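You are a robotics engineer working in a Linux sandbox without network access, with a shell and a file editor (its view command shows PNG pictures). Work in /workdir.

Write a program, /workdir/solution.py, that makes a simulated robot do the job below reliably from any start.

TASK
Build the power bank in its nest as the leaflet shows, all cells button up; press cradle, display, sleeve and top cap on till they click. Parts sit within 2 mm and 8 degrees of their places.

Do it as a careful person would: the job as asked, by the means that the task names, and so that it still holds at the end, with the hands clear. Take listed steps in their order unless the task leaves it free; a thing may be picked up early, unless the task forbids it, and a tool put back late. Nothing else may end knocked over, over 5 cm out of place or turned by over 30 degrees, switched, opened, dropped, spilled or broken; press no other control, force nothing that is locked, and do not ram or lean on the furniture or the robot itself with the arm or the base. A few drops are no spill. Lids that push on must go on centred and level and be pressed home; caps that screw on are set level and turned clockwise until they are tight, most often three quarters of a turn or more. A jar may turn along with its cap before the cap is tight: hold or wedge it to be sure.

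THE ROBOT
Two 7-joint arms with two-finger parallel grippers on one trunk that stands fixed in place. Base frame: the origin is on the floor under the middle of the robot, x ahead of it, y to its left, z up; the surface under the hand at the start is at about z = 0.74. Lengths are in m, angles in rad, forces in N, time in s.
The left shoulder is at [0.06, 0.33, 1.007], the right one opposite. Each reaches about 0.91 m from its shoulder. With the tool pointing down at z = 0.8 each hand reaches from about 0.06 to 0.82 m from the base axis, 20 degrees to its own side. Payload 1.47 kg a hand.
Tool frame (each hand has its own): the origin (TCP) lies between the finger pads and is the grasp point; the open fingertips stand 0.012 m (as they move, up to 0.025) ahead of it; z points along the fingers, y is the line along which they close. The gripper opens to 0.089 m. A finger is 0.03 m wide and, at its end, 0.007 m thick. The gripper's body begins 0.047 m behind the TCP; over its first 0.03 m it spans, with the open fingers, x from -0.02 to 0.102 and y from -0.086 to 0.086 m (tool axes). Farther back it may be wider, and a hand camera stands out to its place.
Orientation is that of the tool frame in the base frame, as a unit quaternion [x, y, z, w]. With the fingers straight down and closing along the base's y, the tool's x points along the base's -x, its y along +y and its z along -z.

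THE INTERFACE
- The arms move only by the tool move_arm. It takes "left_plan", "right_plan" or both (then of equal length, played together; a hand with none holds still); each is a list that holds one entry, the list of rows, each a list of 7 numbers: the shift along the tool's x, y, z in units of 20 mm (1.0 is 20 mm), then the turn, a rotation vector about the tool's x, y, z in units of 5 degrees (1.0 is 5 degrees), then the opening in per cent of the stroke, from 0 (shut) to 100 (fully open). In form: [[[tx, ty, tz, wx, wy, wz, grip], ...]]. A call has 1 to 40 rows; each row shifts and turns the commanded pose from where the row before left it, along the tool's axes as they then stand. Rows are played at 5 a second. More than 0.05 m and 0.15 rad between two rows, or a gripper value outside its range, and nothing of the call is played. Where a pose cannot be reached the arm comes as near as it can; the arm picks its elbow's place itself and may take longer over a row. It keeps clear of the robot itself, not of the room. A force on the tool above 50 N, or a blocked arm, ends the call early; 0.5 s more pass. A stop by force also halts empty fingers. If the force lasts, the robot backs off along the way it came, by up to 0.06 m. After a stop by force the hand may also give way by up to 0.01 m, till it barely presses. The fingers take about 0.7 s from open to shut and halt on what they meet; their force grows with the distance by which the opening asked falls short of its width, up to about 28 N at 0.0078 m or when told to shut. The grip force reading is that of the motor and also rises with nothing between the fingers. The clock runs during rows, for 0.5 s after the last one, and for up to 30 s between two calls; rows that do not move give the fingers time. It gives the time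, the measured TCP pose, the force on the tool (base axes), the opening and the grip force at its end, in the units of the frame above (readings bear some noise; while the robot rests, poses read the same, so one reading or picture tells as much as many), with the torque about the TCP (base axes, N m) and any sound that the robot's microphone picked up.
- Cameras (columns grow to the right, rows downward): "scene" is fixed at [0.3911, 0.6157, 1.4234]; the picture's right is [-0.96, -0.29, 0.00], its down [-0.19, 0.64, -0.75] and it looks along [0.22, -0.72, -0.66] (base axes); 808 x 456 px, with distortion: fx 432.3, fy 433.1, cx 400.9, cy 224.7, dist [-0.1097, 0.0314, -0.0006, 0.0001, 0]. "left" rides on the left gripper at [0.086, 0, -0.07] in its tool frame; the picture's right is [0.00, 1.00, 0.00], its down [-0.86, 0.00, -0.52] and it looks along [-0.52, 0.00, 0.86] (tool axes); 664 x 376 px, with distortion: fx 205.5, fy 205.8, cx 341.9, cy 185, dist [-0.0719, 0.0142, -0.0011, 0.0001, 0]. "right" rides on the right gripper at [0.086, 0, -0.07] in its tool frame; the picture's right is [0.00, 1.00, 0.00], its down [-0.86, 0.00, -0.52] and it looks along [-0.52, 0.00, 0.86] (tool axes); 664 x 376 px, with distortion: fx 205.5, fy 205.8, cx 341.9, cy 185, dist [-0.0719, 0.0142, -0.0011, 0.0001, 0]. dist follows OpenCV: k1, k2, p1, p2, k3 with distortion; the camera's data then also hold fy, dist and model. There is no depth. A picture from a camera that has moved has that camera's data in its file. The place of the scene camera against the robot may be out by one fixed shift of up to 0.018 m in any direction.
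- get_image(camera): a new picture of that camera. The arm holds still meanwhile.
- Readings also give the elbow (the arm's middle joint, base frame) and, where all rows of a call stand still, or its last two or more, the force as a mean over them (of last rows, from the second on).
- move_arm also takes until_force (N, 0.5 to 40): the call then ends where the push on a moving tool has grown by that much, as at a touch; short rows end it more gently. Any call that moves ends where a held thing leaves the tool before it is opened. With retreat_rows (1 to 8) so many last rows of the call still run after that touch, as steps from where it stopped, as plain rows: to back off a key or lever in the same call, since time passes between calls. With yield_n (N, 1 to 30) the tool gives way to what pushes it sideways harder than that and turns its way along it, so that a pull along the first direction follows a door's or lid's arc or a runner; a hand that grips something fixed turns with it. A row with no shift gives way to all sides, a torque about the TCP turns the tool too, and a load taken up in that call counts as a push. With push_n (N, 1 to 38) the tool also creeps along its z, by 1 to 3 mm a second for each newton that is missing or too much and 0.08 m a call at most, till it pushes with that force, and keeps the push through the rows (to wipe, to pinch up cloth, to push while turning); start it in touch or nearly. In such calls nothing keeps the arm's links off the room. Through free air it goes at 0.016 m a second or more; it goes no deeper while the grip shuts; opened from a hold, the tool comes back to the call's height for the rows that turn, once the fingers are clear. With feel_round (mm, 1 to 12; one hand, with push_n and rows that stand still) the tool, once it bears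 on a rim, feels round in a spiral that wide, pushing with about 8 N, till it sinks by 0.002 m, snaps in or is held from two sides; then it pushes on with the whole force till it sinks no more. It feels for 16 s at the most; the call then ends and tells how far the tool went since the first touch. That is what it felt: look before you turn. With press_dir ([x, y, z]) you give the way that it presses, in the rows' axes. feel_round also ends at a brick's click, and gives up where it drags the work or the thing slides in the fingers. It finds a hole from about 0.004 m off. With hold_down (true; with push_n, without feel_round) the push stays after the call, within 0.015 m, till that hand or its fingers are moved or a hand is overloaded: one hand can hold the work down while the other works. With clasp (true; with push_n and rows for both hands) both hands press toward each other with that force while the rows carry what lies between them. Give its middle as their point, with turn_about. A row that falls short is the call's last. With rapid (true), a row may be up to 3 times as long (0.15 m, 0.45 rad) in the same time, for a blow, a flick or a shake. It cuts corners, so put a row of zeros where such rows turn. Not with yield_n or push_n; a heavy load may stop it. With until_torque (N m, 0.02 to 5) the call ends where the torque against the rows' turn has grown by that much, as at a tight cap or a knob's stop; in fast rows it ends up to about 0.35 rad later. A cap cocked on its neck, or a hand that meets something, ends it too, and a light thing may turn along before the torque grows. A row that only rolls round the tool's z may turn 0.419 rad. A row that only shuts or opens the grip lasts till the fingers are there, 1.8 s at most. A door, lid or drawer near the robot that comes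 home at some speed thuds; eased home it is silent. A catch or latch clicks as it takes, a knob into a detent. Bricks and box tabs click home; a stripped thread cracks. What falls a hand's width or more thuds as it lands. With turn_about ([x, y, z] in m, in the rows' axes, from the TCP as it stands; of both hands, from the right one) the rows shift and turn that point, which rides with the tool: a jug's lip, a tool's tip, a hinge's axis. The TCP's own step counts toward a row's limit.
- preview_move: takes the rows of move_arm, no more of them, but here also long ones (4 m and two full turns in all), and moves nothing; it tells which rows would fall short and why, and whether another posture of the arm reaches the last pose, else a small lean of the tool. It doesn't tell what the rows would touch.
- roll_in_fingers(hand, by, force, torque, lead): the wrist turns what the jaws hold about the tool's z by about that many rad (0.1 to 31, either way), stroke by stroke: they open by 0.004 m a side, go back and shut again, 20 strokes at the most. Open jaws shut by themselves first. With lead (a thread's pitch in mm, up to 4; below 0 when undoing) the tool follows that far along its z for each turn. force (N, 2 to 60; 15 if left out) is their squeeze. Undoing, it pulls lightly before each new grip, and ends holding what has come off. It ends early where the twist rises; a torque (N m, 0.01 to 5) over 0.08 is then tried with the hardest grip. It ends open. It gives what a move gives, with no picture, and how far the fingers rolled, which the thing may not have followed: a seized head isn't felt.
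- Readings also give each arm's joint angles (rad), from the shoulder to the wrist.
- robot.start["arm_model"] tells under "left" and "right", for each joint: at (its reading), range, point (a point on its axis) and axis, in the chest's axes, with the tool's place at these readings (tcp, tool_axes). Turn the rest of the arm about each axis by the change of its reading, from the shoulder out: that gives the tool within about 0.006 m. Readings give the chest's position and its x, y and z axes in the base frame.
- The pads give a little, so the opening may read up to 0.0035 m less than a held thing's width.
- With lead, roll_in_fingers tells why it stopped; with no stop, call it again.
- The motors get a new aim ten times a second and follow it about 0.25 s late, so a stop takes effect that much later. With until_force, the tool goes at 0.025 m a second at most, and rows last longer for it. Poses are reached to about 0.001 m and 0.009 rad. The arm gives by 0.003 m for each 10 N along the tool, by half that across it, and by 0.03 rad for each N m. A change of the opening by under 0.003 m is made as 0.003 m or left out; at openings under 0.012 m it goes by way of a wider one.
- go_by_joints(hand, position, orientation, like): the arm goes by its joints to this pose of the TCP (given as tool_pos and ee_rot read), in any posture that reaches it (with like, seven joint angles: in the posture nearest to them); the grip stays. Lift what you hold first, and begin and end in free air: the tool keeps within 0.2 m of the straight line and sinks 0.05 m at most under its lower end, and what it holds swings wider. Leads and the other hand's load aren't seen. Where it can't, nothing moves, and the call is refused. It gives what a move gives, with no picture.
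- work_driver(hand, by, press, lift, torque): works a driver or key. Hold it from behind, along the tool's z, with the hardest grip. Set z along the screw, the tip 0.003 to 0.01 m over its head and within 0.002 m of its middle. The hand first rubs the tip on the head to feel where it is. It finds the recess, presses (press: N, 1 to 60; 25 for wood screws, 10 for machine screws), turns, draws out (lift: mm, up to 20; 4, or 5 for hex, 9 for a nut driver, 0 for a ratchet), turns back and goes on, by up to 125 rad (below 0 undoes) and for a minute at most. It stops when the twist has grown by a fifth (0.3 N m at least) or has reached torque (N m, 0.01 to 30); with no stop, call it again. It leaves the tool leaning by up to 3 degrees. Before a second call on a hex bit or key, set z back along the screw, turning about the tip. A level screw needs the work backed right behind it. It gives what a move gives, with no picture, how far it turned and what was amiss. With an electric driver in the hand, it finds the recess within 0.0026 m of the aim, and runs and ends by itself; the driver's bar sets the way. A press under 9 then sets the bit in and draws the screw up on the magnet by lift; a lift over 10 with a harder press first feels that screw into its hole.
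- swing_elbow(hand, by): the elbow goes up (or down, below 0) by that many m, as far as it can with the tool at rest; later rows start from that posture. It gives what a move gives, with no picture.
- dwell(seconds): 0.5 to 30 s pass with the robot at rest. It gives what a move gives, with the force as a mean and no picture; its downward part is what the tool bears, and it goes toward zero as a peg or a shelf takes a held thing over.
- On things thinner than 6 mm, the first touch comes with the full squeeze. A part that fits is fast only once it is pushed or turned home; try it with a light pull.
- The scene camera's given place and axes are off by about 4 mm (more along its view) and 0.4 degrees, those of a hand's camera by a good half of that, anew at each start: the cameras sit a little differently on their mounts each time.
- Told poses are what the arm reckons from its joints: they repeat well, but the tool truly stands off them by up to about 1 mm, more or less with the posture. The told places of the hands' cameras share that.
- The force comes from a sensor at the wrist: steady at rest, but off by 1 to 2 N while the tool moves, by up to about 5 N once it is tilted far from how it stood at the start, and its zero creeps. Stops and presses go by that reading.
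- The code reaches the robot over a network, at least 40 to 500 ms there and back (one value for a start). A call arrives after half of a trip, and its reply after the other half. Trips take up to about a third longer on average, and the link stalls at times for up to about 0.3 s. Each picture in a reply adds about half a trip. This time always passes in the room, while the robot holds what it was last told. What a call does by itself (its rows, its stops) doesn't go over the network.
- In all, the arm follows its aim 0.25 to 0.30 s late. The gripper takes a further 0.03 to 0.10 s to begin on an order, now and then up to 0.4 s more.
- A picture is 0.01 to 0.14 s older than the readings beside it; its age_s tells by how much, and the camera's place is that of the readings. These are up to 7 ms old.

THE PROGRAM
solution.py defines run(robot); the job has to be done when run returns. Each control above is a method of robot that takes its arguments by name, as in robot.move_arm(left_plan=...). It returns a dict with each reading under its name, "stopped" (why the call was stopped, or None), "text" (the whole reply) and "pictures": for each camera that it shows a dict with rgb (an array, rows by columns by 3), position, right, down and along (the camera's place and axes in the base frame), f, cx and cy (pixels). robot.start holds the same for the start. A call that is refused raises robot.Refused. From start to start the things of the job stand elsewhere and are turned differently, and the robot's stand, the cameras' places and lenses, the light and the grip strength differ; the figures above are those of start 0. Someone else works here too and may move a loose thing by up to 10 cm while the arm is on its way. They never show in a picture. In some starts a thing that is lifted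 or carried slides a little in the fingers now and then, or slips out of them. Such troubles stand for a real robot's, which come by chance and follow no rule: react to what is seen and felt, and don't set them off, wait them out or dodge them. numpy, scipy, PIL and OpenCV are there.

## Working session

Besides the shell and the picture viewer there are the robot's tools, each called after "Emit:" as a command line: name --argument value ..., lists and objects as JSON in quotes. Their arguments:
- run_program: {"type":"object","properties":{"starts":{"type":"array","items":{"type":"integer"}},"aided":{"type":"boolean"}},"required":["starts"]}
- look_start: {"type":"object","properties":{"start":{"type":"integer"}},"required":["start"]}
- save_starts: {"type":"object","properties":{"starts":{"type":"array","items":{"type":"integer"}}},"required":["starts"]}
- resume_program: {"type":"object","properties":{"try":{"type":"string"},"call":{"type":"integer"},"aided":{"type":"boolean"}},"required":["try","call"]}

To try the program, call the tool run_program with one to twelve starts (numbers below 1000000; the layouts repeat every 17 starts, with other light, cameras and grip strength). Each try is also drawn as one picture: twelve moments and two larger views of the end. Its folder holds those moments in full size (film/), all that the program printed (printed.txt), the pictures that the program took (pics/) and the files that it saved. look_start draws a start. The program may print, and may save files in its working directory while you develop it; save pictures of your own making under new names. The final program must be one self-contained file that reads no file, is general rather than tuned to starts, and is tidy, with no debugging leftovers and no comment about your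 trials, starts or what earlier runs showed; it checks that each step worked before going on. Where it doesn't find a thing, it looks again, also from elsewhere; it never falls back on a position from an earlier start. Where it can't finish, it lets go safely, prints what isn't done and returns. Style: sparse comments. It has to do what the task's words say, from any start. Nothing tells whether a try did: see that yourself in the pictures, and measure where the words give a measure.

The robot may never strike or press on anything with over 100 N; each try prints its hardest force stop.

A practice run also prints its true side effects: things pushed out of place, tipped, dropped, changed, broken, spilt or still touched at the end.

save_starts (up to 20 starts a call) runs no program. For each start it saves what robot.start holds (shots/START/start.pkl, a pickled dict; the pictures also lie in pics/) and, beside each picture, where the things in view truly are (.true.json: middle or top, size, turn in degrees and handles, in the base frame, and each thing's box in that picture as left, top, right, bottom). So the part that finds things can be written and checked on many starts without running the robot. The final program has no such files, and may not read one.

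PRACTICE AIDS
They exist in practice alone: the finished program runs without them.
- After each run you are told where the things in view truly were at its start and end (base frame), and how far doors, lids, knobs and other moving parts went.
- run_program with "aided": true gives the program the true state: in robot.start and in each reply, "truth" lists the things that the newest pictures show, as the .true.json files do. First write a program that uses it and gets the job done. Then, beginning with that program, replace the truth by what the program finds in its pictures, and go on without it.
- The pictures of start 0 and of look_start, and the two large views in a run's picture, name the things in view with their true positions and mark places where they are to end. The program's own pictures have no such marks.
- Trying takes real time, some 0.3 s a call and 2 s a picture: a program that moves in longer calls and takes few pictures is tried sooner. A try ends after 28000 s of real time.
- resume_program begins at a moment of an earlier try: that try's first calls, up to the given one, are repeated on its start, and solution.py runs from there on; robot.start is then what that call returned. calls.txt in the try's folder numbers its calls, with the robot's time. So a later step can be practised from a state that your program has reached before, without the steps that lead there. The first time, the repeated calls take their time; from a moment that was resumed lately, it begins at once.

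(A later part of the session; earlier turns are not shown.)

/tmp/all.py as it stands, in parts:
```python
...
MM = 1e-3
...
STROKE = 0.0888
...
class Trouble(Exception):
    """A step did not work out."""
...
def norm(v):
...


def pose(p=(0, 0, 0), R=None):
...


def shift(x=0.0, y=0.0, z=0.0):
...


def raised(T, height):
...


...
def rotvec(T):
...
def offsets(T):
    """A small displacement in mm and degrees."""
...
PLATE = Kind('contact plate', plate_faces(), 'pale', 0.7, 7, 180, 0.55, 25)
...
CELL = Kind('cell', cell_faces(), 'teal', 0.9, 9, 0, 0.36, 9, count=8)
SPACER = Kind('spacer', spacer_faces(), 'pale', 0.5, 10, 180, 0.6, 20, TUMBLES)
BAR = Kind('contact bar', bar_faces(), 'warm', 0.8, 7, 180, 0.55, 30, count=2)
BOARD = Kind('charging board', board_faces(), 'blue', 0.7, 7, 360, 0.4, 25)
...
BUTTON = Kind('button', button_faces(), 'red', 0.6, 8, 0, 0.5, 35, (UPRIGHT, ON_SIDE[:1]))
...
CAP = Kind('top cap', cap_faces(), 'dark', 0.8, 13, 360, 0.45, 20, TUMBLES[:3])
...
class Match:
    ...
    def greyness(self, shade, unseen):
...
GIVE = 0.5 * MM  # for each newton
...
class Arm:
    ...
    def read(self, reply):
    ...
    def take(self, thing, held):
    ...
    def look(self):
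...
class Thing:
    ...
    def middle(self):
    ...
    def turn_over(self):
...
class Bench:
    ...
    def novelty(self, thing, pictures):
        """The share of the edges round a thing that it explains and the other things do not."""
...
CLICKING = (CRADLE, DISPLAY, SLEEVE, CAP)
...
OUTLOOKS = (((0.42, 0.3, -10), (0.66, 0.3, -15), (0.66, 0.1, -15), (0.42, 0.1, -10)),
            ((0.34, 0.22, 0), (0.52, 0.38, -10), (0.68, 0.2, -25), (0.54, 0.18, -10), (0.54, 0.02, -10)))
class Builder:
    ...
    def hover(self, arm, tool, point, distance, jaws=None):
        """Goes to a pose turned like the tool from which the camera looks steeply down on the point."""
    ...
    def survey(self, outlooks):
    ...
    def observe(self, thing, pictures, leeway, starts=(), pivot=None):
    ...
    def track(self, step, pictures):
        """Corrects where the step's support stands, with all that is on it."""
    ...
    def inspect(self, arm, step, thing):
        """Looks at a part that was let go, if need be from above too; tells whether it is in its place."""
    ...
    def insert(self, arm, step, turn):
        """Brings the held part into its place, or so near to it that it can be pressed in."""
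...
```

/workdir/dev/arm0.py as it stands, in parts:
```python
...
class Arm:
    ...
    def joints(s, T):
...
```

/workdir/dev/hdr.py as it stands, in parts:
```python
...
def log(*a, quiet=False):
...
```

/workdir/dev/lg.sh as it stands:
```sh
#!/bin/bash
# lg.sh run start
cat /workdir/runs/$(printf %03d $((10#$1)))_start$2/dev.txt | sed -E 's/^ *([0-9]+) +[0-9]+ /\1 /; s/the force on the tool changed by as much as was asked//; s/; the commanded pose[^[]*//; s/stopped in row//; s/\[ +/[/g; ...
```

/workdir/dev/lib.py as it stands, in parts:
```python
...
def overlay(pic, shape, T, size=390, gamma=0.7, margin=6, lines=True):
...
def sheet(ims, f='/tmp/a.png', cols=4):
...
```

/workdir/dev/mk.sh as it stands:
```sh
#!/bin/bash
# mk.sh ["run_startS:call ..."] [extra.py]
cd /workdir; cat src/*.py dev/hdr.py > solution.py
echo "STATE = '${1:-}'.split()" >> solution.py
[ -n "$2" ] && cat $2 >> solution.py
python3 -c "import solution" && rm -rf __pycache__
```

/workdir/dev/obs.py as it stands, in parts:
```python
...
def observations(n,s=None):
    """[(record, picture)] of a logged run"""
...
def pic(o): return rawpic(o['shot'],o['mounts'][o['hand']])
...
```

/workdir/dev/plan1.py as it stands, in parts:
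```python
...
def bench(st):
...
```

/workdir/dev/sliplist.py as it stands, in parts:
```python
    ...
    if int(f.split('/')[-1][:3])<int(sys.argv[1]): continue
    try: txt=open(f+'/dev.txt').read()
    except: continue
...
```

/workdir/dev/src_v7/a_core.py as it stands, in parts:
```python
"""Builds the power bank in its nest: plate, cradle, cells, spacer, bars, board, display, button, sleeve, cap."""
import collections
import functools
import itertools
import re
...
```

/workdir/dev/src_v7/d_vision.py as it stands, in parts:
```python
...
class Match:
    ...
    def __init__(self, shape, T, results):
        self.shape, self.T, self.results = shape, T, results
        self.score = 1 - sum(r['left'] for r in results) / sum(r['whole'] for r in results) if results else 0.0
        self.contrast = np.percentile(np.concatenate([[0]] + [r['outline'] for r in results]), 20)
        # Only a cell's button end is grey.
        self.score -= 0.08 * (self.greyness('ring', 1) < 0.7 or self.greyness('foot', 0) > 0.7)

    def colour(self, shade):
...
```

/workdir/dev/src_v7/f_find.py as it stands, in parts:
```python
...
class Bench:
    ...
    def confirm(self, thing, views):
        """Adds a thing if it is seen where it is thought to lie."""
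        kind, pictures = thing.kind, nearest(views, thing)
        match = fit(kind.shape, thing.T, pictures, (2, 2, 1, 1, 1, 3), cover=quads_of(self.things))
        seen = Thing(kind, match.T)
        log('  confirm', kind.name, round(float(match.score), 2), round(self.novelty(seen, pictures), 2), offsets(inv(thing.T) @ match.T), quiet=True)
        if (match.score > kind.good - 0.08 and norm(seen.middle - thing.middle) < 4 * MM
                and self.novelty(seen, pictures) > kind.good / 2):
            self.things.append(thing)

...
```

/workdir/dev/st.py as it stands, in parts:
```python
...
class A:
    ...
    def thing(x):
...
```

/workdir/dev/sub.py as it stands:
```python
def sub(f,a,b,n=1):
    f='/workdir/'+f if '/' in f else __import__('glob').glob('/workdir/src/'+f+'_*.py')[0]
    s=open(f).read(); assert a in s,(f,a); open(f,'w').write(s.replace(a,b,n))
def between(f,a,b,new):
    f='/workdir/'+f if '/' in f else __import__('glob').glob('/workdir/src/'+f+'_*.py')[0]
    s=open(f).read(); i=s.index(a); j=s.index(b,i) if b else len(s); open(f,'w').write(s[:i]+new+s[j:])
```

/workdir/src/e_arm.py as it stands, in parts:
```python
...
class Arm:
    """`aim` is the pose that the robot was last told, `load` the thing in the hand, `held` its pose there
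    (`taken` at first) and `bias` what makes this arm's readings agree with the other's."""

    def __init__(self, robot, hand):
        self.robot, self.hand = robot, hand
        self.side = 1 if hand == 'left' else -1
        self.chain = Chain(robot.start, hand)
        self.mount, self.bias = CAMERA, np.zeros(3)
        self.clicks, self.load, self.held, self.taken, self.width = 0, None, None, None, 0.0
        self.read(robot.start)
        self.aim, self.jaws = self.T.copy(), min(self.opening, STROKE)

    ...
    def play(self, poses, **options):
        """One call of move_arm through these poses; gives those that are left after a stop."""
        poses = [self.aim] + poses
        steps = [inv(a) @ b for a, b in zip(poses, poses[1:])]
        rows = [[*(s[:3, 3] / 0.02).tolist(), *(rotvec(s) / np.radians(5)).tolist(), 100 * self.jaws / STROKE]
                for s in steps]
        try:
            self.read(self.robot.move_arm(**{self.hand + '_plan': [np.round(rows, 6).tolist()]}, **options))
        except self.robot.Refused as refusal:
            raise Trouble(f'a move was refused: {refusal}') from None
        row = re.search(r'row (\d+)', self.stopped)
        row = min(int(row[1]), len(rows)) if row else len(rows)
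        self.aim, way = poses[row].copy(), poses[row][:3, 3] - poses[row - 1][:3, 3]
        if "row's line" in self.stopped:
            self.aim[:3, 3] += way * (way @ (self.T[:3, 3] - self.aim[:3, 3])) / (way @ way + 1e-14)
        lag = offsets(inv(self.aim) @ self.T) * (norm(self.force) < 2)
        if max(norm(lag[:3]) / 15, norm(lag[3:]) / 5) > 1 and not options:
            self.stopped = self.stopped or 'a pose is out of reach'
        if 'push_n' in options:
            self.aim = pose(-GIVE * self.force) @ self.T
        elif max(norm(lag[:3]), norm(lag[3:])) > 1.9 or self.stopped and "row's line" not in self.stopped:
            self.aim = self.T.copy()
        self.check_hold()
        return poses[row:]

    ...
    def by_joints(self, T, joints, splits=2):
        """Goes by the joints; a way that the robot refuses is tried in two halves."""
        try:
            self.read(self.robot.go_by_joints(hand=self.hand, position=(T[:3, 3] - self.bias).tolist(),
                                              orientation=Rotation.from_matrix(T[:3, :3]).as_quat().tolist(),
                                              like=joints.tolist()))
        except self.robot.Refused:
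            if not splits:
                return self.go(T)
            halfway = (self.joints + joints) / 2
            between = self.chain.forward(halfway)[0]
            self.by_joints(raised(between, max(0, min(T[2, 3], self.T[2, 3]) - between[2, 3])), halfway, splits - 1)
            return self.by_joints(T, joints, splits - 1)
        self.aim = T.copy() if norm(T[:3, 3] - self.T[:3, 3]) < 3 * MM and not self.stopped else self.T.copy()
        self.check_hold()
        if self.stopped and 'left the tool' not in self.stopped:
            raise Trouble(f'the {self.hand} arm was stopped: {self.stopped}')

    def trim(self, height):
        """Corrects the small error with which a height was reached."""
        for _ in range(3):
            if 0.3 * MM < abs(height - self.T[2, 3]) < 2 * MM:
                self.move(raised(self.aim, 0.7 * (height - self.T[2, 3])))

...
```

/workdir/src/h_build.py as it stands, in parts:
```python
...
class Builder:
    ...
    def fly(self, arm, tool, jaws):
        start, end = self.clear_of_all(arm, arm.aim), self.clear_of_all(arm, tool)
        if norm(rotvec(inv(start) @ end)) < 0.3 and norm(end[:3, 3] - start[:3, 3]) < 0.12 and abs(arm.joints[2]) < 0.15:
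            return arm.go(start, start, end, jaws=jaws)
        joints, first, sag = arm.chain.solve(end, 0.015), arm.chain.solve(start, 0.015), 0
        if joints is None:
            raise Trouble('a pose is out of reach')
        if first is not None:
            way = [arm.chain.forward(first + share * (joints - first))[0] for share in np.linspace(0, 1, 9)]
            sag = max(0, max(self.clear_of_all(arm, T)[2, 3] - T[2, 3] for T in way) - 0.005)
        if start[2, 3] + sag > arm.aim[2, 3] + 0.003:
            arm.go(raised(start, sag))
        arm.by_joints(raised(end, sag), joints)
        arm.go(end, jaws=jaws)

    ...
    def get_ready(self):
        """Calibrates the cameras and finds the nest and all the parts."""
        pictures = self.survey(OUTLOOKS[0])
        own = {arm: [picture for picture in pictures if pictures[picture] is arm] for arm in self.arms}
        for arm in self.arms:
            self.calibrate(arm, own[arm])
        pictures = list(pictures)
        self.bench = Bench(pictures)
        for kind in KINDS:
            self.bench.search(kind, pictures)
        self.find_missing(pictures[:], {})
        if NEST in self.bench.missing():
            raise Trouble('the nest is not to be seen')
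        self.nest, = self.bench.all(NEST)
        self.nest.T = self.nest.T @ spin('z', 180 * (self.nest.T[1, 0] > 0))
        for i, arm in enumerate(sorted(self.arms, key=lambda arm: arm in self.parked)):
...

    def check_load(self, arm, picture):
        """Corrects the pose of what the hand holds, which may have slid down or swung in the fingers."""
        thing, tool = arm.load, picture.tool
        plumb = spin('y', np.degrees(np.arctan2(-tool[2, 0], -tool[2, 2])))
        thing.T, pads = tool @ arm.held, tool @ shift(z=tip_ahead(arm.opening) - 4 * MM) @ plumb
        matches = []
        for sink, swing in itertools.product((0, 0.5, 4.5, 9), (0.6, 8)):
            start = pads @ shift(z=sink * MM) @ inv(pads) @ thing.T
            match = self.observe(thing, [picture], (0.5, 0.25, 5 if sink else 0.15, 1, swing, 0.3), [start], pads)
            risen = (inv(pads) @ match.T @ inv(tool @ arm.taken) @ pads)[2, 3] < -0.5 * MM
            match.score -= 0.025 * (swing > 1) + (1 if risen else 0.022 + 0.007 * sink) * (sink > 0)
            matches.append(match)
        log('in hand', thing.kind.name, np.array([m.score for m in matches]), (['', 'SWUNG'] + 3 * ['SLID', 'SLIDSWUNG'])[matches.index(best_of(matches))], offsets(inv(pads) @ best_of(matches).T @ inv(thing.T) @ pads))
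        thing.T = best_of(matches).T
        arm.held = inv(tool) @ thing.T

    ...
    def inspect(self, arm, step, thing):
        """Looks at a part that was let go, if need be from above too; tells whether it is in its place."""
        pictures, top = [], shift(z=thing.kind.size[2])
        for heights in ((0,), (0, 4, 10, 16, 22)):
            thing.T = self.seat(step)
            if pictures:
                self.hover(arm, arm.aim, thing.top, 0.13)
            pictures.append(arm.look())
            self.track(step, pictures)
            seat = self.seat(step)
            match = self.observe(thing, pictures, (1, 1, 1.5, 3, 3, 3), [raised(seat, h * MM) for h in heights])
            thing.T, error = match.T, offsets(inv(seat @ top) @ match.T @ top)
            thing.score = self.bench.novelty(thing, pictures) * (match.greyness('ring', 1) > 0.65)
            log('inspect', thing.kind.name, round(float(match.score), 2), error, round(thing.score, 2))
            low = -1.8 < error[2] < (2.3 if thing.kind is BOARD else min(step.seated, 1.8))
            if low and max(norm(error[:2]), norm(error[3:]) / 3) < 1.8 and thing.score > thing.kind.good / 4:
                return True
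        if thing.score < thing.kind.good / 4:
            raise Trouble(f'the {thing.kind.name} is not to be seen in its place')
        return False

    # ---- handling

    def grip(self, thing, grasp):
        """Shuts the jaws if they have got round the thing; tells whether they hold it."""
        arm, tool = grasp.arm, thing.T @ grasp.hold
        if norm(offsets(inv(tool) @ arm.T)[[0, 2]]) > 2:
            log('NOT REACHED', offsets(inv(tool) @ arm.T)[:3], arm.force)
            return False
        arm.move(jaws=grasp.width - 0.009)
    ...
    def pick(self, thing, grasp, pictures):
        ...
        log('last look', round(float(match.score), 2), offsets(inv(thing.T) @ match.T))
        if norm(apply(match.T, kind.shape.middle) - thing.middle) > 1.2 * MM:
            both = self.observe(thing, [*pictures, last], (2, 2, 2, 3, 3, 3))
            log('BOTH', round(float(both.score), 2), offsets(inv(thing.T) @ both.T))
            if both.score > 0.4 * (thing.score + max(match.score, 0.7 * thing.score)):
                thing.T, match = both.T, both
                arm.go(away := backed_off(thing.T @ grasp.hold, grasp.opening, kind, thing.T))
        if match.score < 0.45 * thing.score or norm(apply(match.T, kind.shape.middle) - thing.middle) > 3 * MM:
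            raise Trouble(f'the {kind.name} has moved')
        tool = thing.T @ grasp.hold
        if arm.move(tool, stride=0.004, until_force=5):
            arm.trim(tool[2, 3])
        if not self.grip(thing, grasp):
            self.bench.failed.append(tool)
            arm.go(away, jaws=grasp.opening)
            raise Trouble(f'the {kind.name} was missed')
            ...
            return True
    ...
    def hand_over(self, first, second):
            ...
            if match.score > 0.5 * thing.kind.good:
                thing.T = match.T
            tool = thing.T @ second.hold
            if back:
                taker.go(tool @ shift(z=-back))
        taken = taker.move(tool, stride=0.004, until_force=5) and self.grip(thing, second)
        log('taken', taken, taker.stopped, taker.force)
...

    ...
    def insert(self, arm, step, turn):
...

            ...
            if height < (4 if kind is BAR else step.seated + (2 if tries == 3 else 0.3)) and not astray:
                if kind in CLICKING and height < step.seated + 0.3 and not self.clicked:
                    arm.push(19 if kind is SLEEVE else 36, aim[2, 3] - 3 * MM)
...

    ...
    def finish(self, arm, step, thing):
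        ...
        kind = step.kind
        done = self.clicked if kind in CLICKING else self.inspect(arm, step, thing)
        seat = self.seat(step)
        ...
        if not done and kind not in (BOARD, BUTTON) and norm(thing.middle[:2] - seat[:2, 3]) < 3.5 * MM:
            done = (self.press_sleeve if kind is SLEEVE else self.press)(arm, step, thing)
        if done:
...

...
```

```bash
cd /workdir; for d in runs/03[12]_* runs/02[0-9]_*; do [ -f $d/dev.txt ] && awk '/STEP 17/{f=1} f&&/lower|FEEL/{printf "%s %s ", $3, substr($0,index($0,"["),index($0,"]")-index($0,"[")+1)} END{if(f)print FILENAME}' $d/dev.txt; done | tr -s ' ' | sed 's/runs\///; s/\/dev.txt//' | cut -c1-220
```

```text
lower [-0.12 0.61 4.76] FEEL [ 1.78 -5.29 1.56] lower [ 2.59 -1.26 4.6 ] FEEL [ 0.99 -1.16 1.3 ] lower [ 0. -0.44 4.2 ] FEEL [-0.7 1.46 2.2 ] 031_start51
lower [0.37 0.37 3.24] FEEL [-0.53 -1.03 2.44] 031_start54
lower [ 0.17 -0. 2.89] 031_start56
lower [0.31 0.14 5.03] FEEL [-0.39 -1.36 2.43] 031_start58
lower [0.38 0.64 4.11] FEEL [-2.22 -1.16 2.21] 031_start62
lower [-0.36 -0.21 1.97] 031_start64
lower [-0.08 0.01 4.48] FEEL [-1.38 0.41 2.48] 031_start65
lower [0. 0.79 2.2 ] 031_start66
lower [-0.29 -0.15 2.64] 032_start68
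lower [0.52 0.39 3.48] FEEL [-0.48 0.89 1.78] 032_start69
lower [-0.45 -0.27 3.71] FEEL [-2.55 -1.27 2.31] 032_start70
lower [0.48 0.08 3.86] FEEL [1.78 1.38 2.06] 032_start72
lower [0.35 0.02 4.45] FEEL [-0.65 -2.28 1.95] 032_start73
lower [ 0.07 -0.01 1.95] 032_start74
lower [ 0.12 -0.9 3.81] FEEL [-3.48 -0.9 3.31] lower [ 1.39 -0.42 5.07] FEEL [ 1.59 -0.72 1.07] 032_start75
lower [0.32 0.88 4.7 ] FEEL [-1.08 -1.62 2.2 ] 032_start76
lower [ 0.08 -0.01 3.85] FEEL [-0.02 -1.71 2.35] 032_start77
lower [ 0.39 -0.47 3.64] FEEL [ 0.29 -1.97 2.34] 032_start79
lower [-0.24 -0.1 3.07] FEEL [-1.24 -0.6 2.47] 032_start80
lower [ 0.46 -0.3 4.12] FEEL [-2.54 1.3 2.72] 020_start15
lower [ 0.57 -0.07 1.84] 023_start15
lower [ 0.52 -0.42 1.68] 024_start5
lower [0.47 0.54 2.41] 025_start17
lower [ 0.12 -1.01 4. ] FEEL [ 1.02 -1.41 2. ] 025_start19
lower [0.1 0.35 4.03] FEEL [-2.8 -2.75 2.53] lower [ 0.65 -0.48 4.1 ] FEEL [-1.75 -0.68 2.1 ] 025_start20
lower [-0.11 0.26 1.99] 025_start21
lower [ 0.02 -0.23 3.22] FEEL [0.52 0.27 1.62] 025_start23
lower [-0.05 0.08 3.33] FEEL [-2.75 0.18 2.03] 025_start24
lower [0.25 0.67 1.97] 025_start25
lower [0.1 0.18 1.83] 025_start31
```

```bash
cd /workdir; W=150 dev/lg.sh 31 55 | awk '$1>=140 && $1<=190' | grep -v push; cat > /tmp/v.py <<'E'
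import sys; sys.path.insert(0,'/workdir/dev')
from obs import *
ims=[]; seen=set()
for o in observations(31,55):
    if 144<=o['call']<=186 and o['kind']=='cell' and o['call'] not in seen:
        seen.add(o['call']); p=pic(o); ims.append(overlay(p,CELL.shape,o['T'],200,margin=15,lines=False)); print(o['call'],end=' ')
sheet(ims,cols=5)
E
python3 /tmp/v.py
```

```text
144 sight cell 0.45 [-0.25 -0.98 0.22 3.6 -1.28 0.04] [610.74 -48.97 781.26] 9.1 2
144 == STEP 2 cell cpu 55
144 grasp right direct 0.8 [0. -0. 77.2] 9 18
148 sight cell 0.47 [2.18 -4.6 66.04 -174.92 0.03 0.86] [612.46 -47. 781.83] 165.8 2
148 == STEP 2 cell cpu 56
148 grasp right direct 2.0 [0. 0. -13.1] 14 18
148 grasp left direct 0.7 [-0. -0. 77.2] 0 18
153 sight cell 0.5 [-4.66 0.23 0.12 0.27 2.72 -0.01] [612.7 -50.11 781.79] 165.5 2
155 last look 0.5 [-2.45 -0.09 -0.05 -0.04 0.39 0.]
155 BOTH 0.48 [-0.02 -0.07 -0.37 0.05 -0.01 0.]
158 gripped 18.9 [-0.01 0.83 -0.27] [0.1 -3. 0.1]
163 in hand cell [0.44 0.42 0.41 0.39] [-0.01 0.14 -0. 0. -0.09 -0.1]
166 offered 0.39 [3.67 0.57 0.47 0.22 -2.61 -0.01] [0.6 0.5 1.]
168 offered 0.37 [1.05 -1.03 1.57 -0.38 -1.46 0.] [0.6 0.4 1.]
170 gripped 18.5 [0.36 -0.33 0.79] [0.1 0.6 0.8]
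170 taken True [0.1 0.6 0.8]
172 received 0.5 [0.28 -0.03 0.36 0.43 0.54 0.]
179 in hand cell [0.43 0.45 0.42 0.54] SLIDSWUNG [-0.06 0.12 5.22 -1.04 -12.72 0.02]
179 track cradle 0.72 [0.56 0.1 -0.01 0.01] [0.02 0.44 -0.14]
181 in hand cell [0.53 0.51 0.51 0.48] [-0.1 -0.01 -0.01 -0.56 0.31 -0.01]
182 lower [-0.08 -0.01 24.49] [1. 0.8 -0.1]
183 FEEL [2.42 0.49 2.29] [-0.9 -1.1 2.7] 
185 track cradle 0.7 [-0.42 -0.2 0.03 0.11] [-0.4 0.25 -0.03]
185 inspect cell 0.44 [-0.19 -0.38 0.02 0.34 -0.39 0.]
185 == STEP 3 cell cpu 65
185 grasp right direct 0.4 [-0. -0. 77.2] 0 18
190 sight cell 0.81 [0.07 0.05 -0.03 -0. -0. -0.] [623.04 -221.92 778.61] 0.0 1
144 148 153 155 163 166 168 172 179 181 185 
```

View /tmp/a.png

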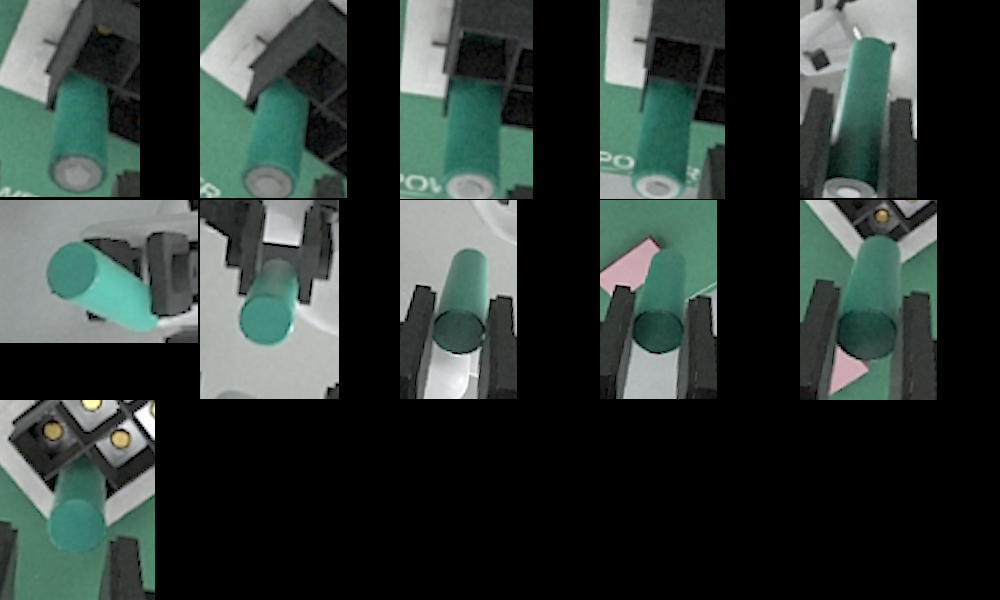

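```bash
cd /workdir; cat > /tmp/e.py <<'E'
import sys; sys.path.insert(0,'/workdir/dev')
from sub import *
sub('d',"""        self.score -= 0.08 * (self.greyness('ring', 1) < 0.7 or self.greyness('foot', 0) > 0.7)
""","""        self.reversed = self.greyness('ring', 1) < 0.72 or self.greyness('foot', 0) > 0.75
        self.score -= 0.08 * self.reversed
""")
sub('f',"""        if (match.score > kind.good - 0.08 and norm(seen.middle - thing.middle) < 4 * MM
""","""        if (match.score > kind.good - 0.08 and norm(seen.middle - thing.middle) < 4 * MM and not match.reversed
""")
sub('h',"""    def check_load(self, arm, picture):""","""    def check_ends(self, thing, match):
        if match.reversed:
            thing.turn_over()
            for arm in self.arms:
                if arm.load is thing:
                    arm.take(thing, inv(arm.T) @ thing.T)
            raise Trouble(f'the {thing.kind.name} is the other way round')

    def check_load(self, arm, picture):""")
between('h',"        pictures, top = [], shift(z=thing.kind.size[2])\n","    # ---- handling","""        pictures, top, left = [], shift(z=thing.kind.size[2]), thing.T
        for heights in ((0,), (0, 4, 10, 16, 22)):
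            thing.T = self.seat(step)
            if pictures:
                self.hover(arm, arm.aim, thing.top, 0.13)
            pictures.append(arm.look())
            self.track(step, pictures)
            seat = self.seat(step)
            starts = [raised(seat, h * MM) for h in heights] + [left] * (len(pictures) > 1)
            match = self.observe(thing, pictures, (1, 1, 1.5, 3, 3, 3), starts)
            thing.T, error = match.T, offsets(inv(seat @ top) @ match.T @ top)
            thing.score = self.bench.novelty(thing, pictures) * (not match.reversed)
            log('inspect', thing.kind.name, round(float(match.score), 2), error, round(thing.score, 2))
            low = -1.8 < error[2] < (2.3 if thing.kind is BOARD else min(step.seated, 1.8))
            if low and max(norm(error[:2]), norm(error[3:]) / 3) < 1.8 and thing.score > thing.kind.good / 4:
                return True
        self.check_ends(thing, match)
        if thing.score < thing.kind.good / 4:
            raise Trouble(f'the {thing.kind.name} is not to be seen in its place')
        return False

""")
sub('h',"""            raise Trouble(f'the {kind.name} has moved')
""","""            raise Trouble(f'the {kind.name} has moved')
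        if match.reversed:
            thing.turn_over()
            return False
""")
sub('h',"""                thing.T = match.T
            tool = thing.T @ second.hold
            if back:
""","""                thing.T = match.T
            tool = thing.T @ second.hold
            if back:
                self.check_ends(thing, match)
""")
sub('h',"""                if kind in CLICKING and height < step.seated + 0.3 and not self.clicked:""",
"""                if kind in CLICKING and kind is not CAP and height < step.seated + 0.3 and not self.clicked:""")
between('h',"        done = self.clicked if kind in CLICKING else self.inspect","            done = (self.press_sleeve",
"""        seen = (kind not in CLICKING or kind is CAP and not self.clicked) and self.inspect(arm, step, thing)
        done, seat = self.clicked if kind in CLICKING else seen, self.seat(step)
        error = offsets(inv(seat) @ thing.T) * (1, 1, 0, 0, 0, 1) * (done and kind in (PLATE, SPACER, BAR, BOARD))
        centred = norm(thing.middle[:2] - seat[:2, 3]) < (1.9 if kind is CAP else 3.5) * MM
        if not done and centred and kind not in (BOARD, BUTTON):
""")
# exact aim
sub('h',"""        if norm(rotvec(inv(start) @ end)) < 0.3 and norm(end[:3, 3] - start[:3, 3]) < 0.12 and abs(arm.joints[2]) < 0.15:
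""","""        near = norm(rotvec(inv(start) @ end)) < 0.3 and norm(end[:3, 3] - start[:3, 3]) < 0.12
        if near and arm.sure and abs(arm.joints[2]) < 0.15:
""")
sub('e','''    """`aim` is the pose that the robot was last told, `load` the thing in the hand, `held` its pose there
    (`taken` at first) and `bias` what makes this arm's readings agree with the other's."""''',
'''    """`aim` is the pose that the robot was last told (a guess unless `sure`), `load` the thing in the hand, `held`
    its pose there (`taken` at first) and `bias` what makes this arm's readings agree with the other's."""''')
sub('e',"self.aim, self.jaws = self.T.copy(), min(self.opening, STROKE)","self.aim, self.sure, self.jaws = self.T.copy(), False, min(self.opening, STROKE)")
sub('e',"            self.aim = pose(-GIVE * self.force) @ self.T\n","            self.aim, self.sure = pose(-GIVE * self.force) @ self.T, False\n")
sub('e',"not in self.stopped:\n            self.aim = self.T.copy()\n","not in self.stopped:\n            self.aim, self.sure = self.T.copy(), False\n")
sub('e',"        self.aim = T.copy() if norm(T[:3, 3] - self.T[:3, 3]) < 3 * MM and not self.stopped else self.T.copy()\n",
"        self.sure = norm(T[:3, 3] - self.T[:3, 3]) < 3 * MM and not self.stopped\n        self.aim = (T if self.sure else self.T).copy()\n")
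sub('e',"""    def trim(self, height):""","""    def raise_elbow(self):
        with contextlib.suppress(self.robot.Refused):
            self.read(self.robot.swing_elbow(hand=self.hand, by=0.15))
        log('elbow', np.degrees(self.joints), self.stopped)

    def trim(self, height):""")
sub('a',"import collections\n","import collections\nimport contextlib\n")
sub('h',"""        pictures = self.survey(OUTLOOKS[0])
        own =""","""        for arm in self.arms:
            arm.raise_elbow()
        pictures = self.survey(OUTLOOKS[0])
        own =""")
E
python3 /tmp/e.py; for s in 68 77 79; do W=140 dev/lg.sh 32 $s | grep -B5 -A2 "TROUBLE" ; echo; done; W=140 dev/lg.sh 32 70 | sed -n 1,45p
```

```text
100 == STEP 3 cell cpu 28
100 grasp right direct 1.3 [-8. 0. 77.2] 0 18
103 sight cell 0.8 [0.02 -0.05 -0.02 0. -0. -0.] [701.86 -59.33 778.8] 0.0 1
105 last look 0.57 [0.05 -0.17 -0.01 0.07 -0.05 0.]
106 NOT REACHED [-1.35 0.81 2.37] [0.6 -0.3 -0.1]
107 TROUBLE the cell was missed
142 HUNT cell True 0.79 [701.8 -59.29 778.63] 0 [701.93 -59.31 778.82] 0.0
142 == STEP 3 cell cpu 36

42 == STEP 0 contact plate cpu 24
42 grasp left direct 3.9 [-0. -0. 13.9] 0 79
45 sight contact plate 0.78 [0.32 1.32 0.03 -0. -0. 0.17] [493.85 95.85 755.5] 0.0 1
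47 last look 0.68 [0.06 -0.1 -0.08 0.02 0.12 0.05]
52 gripped 73.1 [0.55 2.69 -5.17] [-0.7 -1.5 7.4]
53 TROUBLE the contact plate was missed
88 HUNT contact plate True 0.78 [494.81 99.36 755.14] 0 [494.99 99.47 755.48] 0.0
88 == STEP 0 contact plate cpu 37
--
183 == STEP 5 cell cpu 44
183 grasp left direct 2.0 [0. 2.29 77.18] 10 18
188 sight cell 0.64 [-1.14 -0.06 0. 0. -0. 0.] [716.06 73.62 778.38] 0.0 1
190 last look 0.4 [-0.22 0.14 -0. 0.02 0.02 -0.]
191 NOT REACHED [0.91 -0.09 2.59] [-0.4 0.5 0.3]
192 TROUBLE the cell was missed
227 HUNT cell True 0.73 [715.89 74.17 778.26] 0 [715.97 74.25 778.38] 0.0
227 == STEP 5 cell cpu 53

156 == STEP 6 cell cpu 31
156 grasp right direct 1.2 [-2.29 0. 77.18] 10 18
159 sight cell 0.83 [-0.23 0.15 -0.03 0. -0. -0.] [716.91 -29.53 778.89] 0.0 1
161 last look 0.53 [0.21 -0.23 -0.01 0.06 -0.08 0.]
162 NOT REACHED [-1.17 -0.14 2.48] [-0.1 -0.4 -0.1]
163 TROUBLE the cell was missed
198 HUNT cell True 0.7 [717.29 -29.57 778.63] 0 [717.48 -29.55 778.92] 0.0
198 == STEP 6 cell cpu 38

34 nest right [570.82 15.54 747.04] -90.0
42 nest left [569.7 13.96 746.35] -90.19
42 == STEP 0 contact plate cpu 23
42 grasp left direct 1.5 [-0. 0. 22.23] 0 38
45 sight contact plate 0.78 [1.45 -1.28 0.03 -0. 0. -0.15] [496.2 146.05 756.81] 0.0 1
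47 last look 0.74 [-0.62 -0.05 -0.15 -0.02 0.18 0.16]
50 gripped 38.4 [0.06 -0.22 -0.43] [-0.2 -0.1 0.]
53 in hand contact plate [0.59 0.56 -0.39 -0.42 -0.4 -0.42 0.28 0.26] [-0.61 0.05 -0.11 1.68 -0.63 -0.11]
53 track base 0.78 [0.15 0.33 0.13 -0.21] [0.15 0.33 -0.21]
55 in hand contact plate [0.64 0.62 -0.34 -0.37 -0.35 -0.37 0.35 0.19] [-0. 0.1 -0.09 1.27 -0.48 -0.09]
56 lower [0.79 -0.12 3.33] [-0.2 0.1 0.5]
57 FEEL [0.79 4.08 3.13] [-1.5 -1.3 3.3] 
60 in hand contact plate [0.58 0.56 -0.41 -0.43 -0.4 -0.43 0.27 0.25] [-0.01 0. -0.06 0.47 -0.09 0.07]
60 track base 0.79 [0.1 -1.07 0.19 -0.02] [0.24 -0.74 -0.23]
62 in hand contact plate [0.65 0.63 -0.34 -0.36 -0.34 -0.37 -0.34 0.48] [-0.16 0.02 -0.08 0.29 -0.02 -0.08]
63 lower [0.69 0.51 3.58] [0. 0.3 0.5]
64 FEEL [-6.31 4.01 4.08] [-0.7 -2.4 3.4] 
67 in hand contact plate [0.59 0.57 -0.4 -0.42 -0.4 -0.42 0.26 0.25] [0.17 0.01 -0.05 0.01 0.09 0.11]
67 track base 0.78 [0.2 0.59 0.11 0.08] [0.45 -0.16 -0.15]
69 in hand contact plate [0.64 0.62 -0.35 -0.37 -0.35 -0.37 -0.34 0.49] [-0.13 0.02 -0.07 0.12 0.18 -0.04]
70 lower [1.28 1.61 4.] [-0.6 0.2 0.6]
71 FEEL [4.98 2.41 2.9] [-1.1 1. 4.5] 
76 in hand contact plate [0.59 0.57 -0.4 -0.42 -0.39 -0.42 0.26 0.25] [0.15 -0.02 -0.05 0.06 -0.15 0.06]
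76 track base 0.79 [-0.35 0.07 0.19 -0.12] [0.1 -0.09 -0.26]
78 in hand contact plate [0.64 0.62 -0.35 -0.37 -0.34 -0.37 -0.34 0.49] [-0.13 -0. -0.06 0.08 0.15 -0.06]
79 lower [0.09 -0.16 3.91] [-0.5 0.7 0.2]
80 FEEL [-3.91 6.04 4.21] [-3. -1.5 4.7] 
81 TROUBLE the contact plate does not go in
85 in hand contact plate [0.62 0.59 -0.38 -0.41 -0.38 -0.41 0.27 0.41] [0.34 0.02 -0.03 -0.13 -0.1 0.18]
87 set down [-0.07 -0.64 0.71] [-0.6 0.2 0.2]
122 HUNT contact plate True 0.78 [495.46 144.33 756.37] 0 [495.63 144.14 756.79] 0.0
122 == STEP 0 contact plate cpu 38
122 grasp left direct 1.5 [-0. 0. 22.23] 0 38
125 sight contact plate 0.79 [0.32 0.02 0.11 -0. 0. -0.08] [495.61 144.46 756.9] 0.0 1
127 last look 0.75 [-0.88 -0.33 -0.04 -0.1 0.14 0.04]
129 gripped 38.4 [-0.12 0.29 -0.13] [-0.2 0.4 0.1]
132 in hand contact plate [0.65 0.63 0.63 0.6 0.6 0.57 0.3 0.28] [0.3 0.02 0.03 0.19 0.43 0.07]
132 track base 0.77 [0.46 0.48 -0.09 0.1] [0.56 0.4 -0.16]
134 in hand contact plate [0.68 0.65 0.65 0.63 0.62 0.6 0.35 0.18] [0. 0.02 -0.01 0.25 -0.16 0.07]
135 lower [-0.5 -0.02 2.08] [-0.7 0.3 0.4]
137 track base 0.77 [0.12 -0.07 0.01 -0.1] [0.68 0.33 -0.26]
137 inspect contact plate 0.77 [-0.07 -0.12 -0. 1.03 -1.19 -0.] 0.77
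137 == STEP 1 cradle cpu 39
137 grasp left direct 0.8 [-0. 0. 39.72] 0 42
140 sight cradle 0.66 [1.54 -1.61 -0.06 -0. 0. -0.06] [571.5 145.79 760.97] 0.0 1
```

```bash
cd /workdir; W=60 python3 dev/calls.py 032_start68 94 107;  W=60 python3 dev/calls.py 032_start77 184 191; W=60 python3 dev/calls.py 032_start77 46 53
```

```text
94 155.0 r move 1x [0. 0. 0.] g9.4  [567.4 -28.  908.5] [0.7, -0.3, -0.3] w18.1  
95 pic right
96 157.0 r move 4x [49.13  0.16  3.67] g9.4  [610.7  -3.9 905.3] [0.8, -0.4, -0.2] w18.1  
97 pic right
98 163.3 r move 26x [-0.05 -0.56 66.99] g9.4 {'until_force': 3} [610.4  -4.2 837.4] [0.6, -0.3, -0.4] w18.1  
99 165.0 r move 4x [  0.    0.1 -32. ] g22.1  [610.   -4.1 869.7] [0.6, -0.4, 0.0] w21.8  
100 pic right
101 166.7 r go_b   [640.2 -64.3 868.6] [1.1, -0.4, 0.2] w21.8  
102 168.2 r move 3x [0. 0. 0.] g29.4  [640.1 -64.3 868.3] [0.6, -0.5, 0.1] w29.2  
103 pic right
104 170.7 r move 4x [53.84  0.05 25.18] g29.4  [694.5 -59.2 844.8] [0.6, -0.5, 0.0] w29.2  
105 pic right
106 173.6 r move 6x [-0.7   0.7  21.43] g29.4 {'until_force': 5} [692.6 -60.9 821. ] [0.6, -0.3, -0.1] w29.2  
107 175.0 r move 3x [  1.35  -0.72 -22.17] g29.4  [694.7 -59.9 844.3] [0.6, -0.5, 0.8] w29.2  
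184 280.6 r go_b   [ 270.1 -420.6 1019.7] [0.5, -0.4, -0.8] w22.1  
185 281.4 r move 1x [0. 0. 0.] g22.4  [ 270.3 -420.6 1019.8] [0.6, -0.3, -0.9] w22.1  
186 286.3 l go_b   [718.3  46.5 871.3] [-0.2, 0.3, 0.2] w46.5  
187 287.7 l move 3x [0. 0. 0.] g29.4  [718.3  46.6 870.9] [-0.1, 0.3, 0.0] w29.7  
188 pic left
189 289.3 l move 4x [36.3  -1.14 19.18] g29.4  [717.3  79.4 848. ] [-0.1, 0.1, 1.0] w29.7  
190 pic left
191 291.4 l move 7x [ 0.4  -0.01 24.8 ] g29.4 {'until_force': 5} [717.2  75.9 820.8] [-0.4, 0.5, 0.3] w29.7  
46 85.6 l move 6x [52.66 -0.28 79.07] g88.8  [495.3  95.2 776.7] [0.3, -0.1, 0.5] w88.8  
47 pic left
48 87.0 l move 3x [0.   0.   8.61] g88.8 {'until_force': 5} [494.5  95.2 767.8] [0.4, 0.0, 0.4] w88.8  
49 87.8 l move 1x [ 0.   0.  -0.3] g88.8  [494.6  95.2 767.9] [0.2, -0.2, 0.5] w88.8  
50 88.6 l move 1x [ 0.    0.   -0.23] g88.8  [494.6  95.2 767.9] [0.3, 0.0, 0.5] w88.8  
51 89.4 l move 1x [ 0.    0.   -0.23] g88.8  [494.6  95.2 767.9] [0.3, -0.1, 0.5] w88.8  
52 90.8 l move 2x [0. 0. 0.] g70.0  [495.6  92.7 773.4] [-0.7, -1.5, 7.4] w73.1  
53 93.3 l move 3x [ 0.    0.   -7.84] g88.8  [494.7  94.8 776.1] [0.3, 0.1, 0.2] w88.8  
```

```bash
cd /workdir; cat > /tmp/e.py <<'E'
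import sys; sys.path.insert(0,'/workdir/dev')
from sub import *
between('e',"        lag = offsets(inv(self.aim) @ self.T) * (norm","            self.stopped = self.stopped or","""        lag = offsets(inv(self.aim) @ self.T)
        adrift = max(norm(lag[:3]) / 5, norm(lag[3:]) / 1.7) * (norm(self.force) < 2)
        if adrift > 3 and not options:
""")
sub('e',"elif max(norm(lag[:3]), norm(lag[3:])) > 1.9 or","elif adrift > 1 or")
E
python3 /tmp/e.py; cat > dev/steps.sh <<'E'
#!/bin/bash
# steps.sh N runs...
n=$1; shift
for d in "$@"; do [ -f $d/dev.txt ] && awk -v n=$n '/== STEP/{f=($5==n)} f&&/lower|FEEL|TOUCH|RUB/{g=1; printf "%s %s ", substr($3,1,1), substr($0,index($0,"["),index($0,"]")-index($0,"[")+1)} f&&/TROUBLE/{printf "TROUBLE "} END{if(g)print FILENAME}' $d/dev.txt; done | tr -s ' ' | sed 's/runs\///; s/\/dev.txt//; s/\(\.[0-9]\)[0-9]/\1/g; s/\[ /[/g; s/ \]/]/g' | cut -c1-${W:-260}
E
chmod +x dev/steps.sh; dev/steps.sh 0 runs/02[3-9]_* runs/03*_*
```

```text
l [0.0 -0.1 2.4] 025_start17
l [0.2 -0.3 2.3] 025_start18
l [0.0 0.0 2.7] 025_start19
l [-0.0 0.5 2.6] 025_start20
l [0.5 -0.0 3.1] F [-2.6 -7.6 3.8] l [-1.2 -0.1 3.3] F [-1.6 -2.1 3.3] 025_start21
l [-0.1 -0.2 2.5] 025_start23
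l [-0.4 -0.0 2.5] 025_start24
l [0.2 0.3 2.1] 025_start25
l [-0.4 -0.0 3.0] F [0.7 1.9 3.4] l [0.1 -0.8 3.6] F [-2.2 0.7 1.7] 025_start26
l [-0.0 0.2 2.9] 025_start28
l [0.1 0.3 3.7] F [-0.5 -0.1 2.8] 025_start31
l [0.5 0.1 2.2] 025_start33
l [0.1 0.1 2.3] 031_start51
l [-0.0 -0. 2.6] 031_start52
l [-0.2 0.0 2.6] 031_start54
l [0.2 -0.0 2.7] 031_start55
l [-0.2 -0.1 2.2] 031_start56
l [0.3 -0.2 2.5] 031_start58
l [0.2 -0.2 3.4] F [-2.0 0.0 3.] 031_start62
l [0.0 -0.3 2.2] 031_start63
l [0.1 -0.4 2.1] 031_start64
l [-0.2 -0.1 2.2] 031_start65
l [-0.1 -0.2 2.1] 031_start66
l [-0.1 -0.1 1.0] 031_start67
l [0.4 -0.1 2.7] 032_start68
l [-0.1 -0.4 2.5] 032_start69
l [0.7 -0.1 3.3] F [0.7 4.0 3.1] l [0.6 0.5 3.5] F [-6.3 4.0 4.0] l [1.2 1.6 4.] F [4.9 2.4 2.9] l [0.0 -0.1 3.9] F [-3.9 6.0 4.2] TROUBLE l [-0.5 -0.0 2.0] 032_start70
l [0.3 -0.3 2.7] 032_start71
l [0.0 0.1 3.3] F [-0.4 -0.7 1.6] 032_start72
l [-0.0 0.1 3.0] F [2.4 8.8 4.0] l [-0.2 0.2 3.1] F [0.2 0.7 3.1] 032_start73
l [-0.1 0.1 2.8] 032_start74
l [0.0 -0.1 2.4] 032_start75
TROUBLE l [-0.1 -0.0 2.0] 032_start76
TROUBLE l [0.1 -0.5 2.3] 032_start77
l [0.3 -0.3 2.9] 032_start79
l [-0.3 -0.4 1.9] 032_start80
```

```bash
cd /workdir; cat src/*.py > /tmp/all.py; python3 dev/flake.py /tmp/all.py | grep -v "{'log'}"; echo "DEV['max'] = 10" > dev/max10.py; dev/mk.sh "" dev/max10.py; rm -rf dev/src_v7; cp -r src dev/src_v7
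```

```text
unused []
unused methods []
unused attrs set()
```

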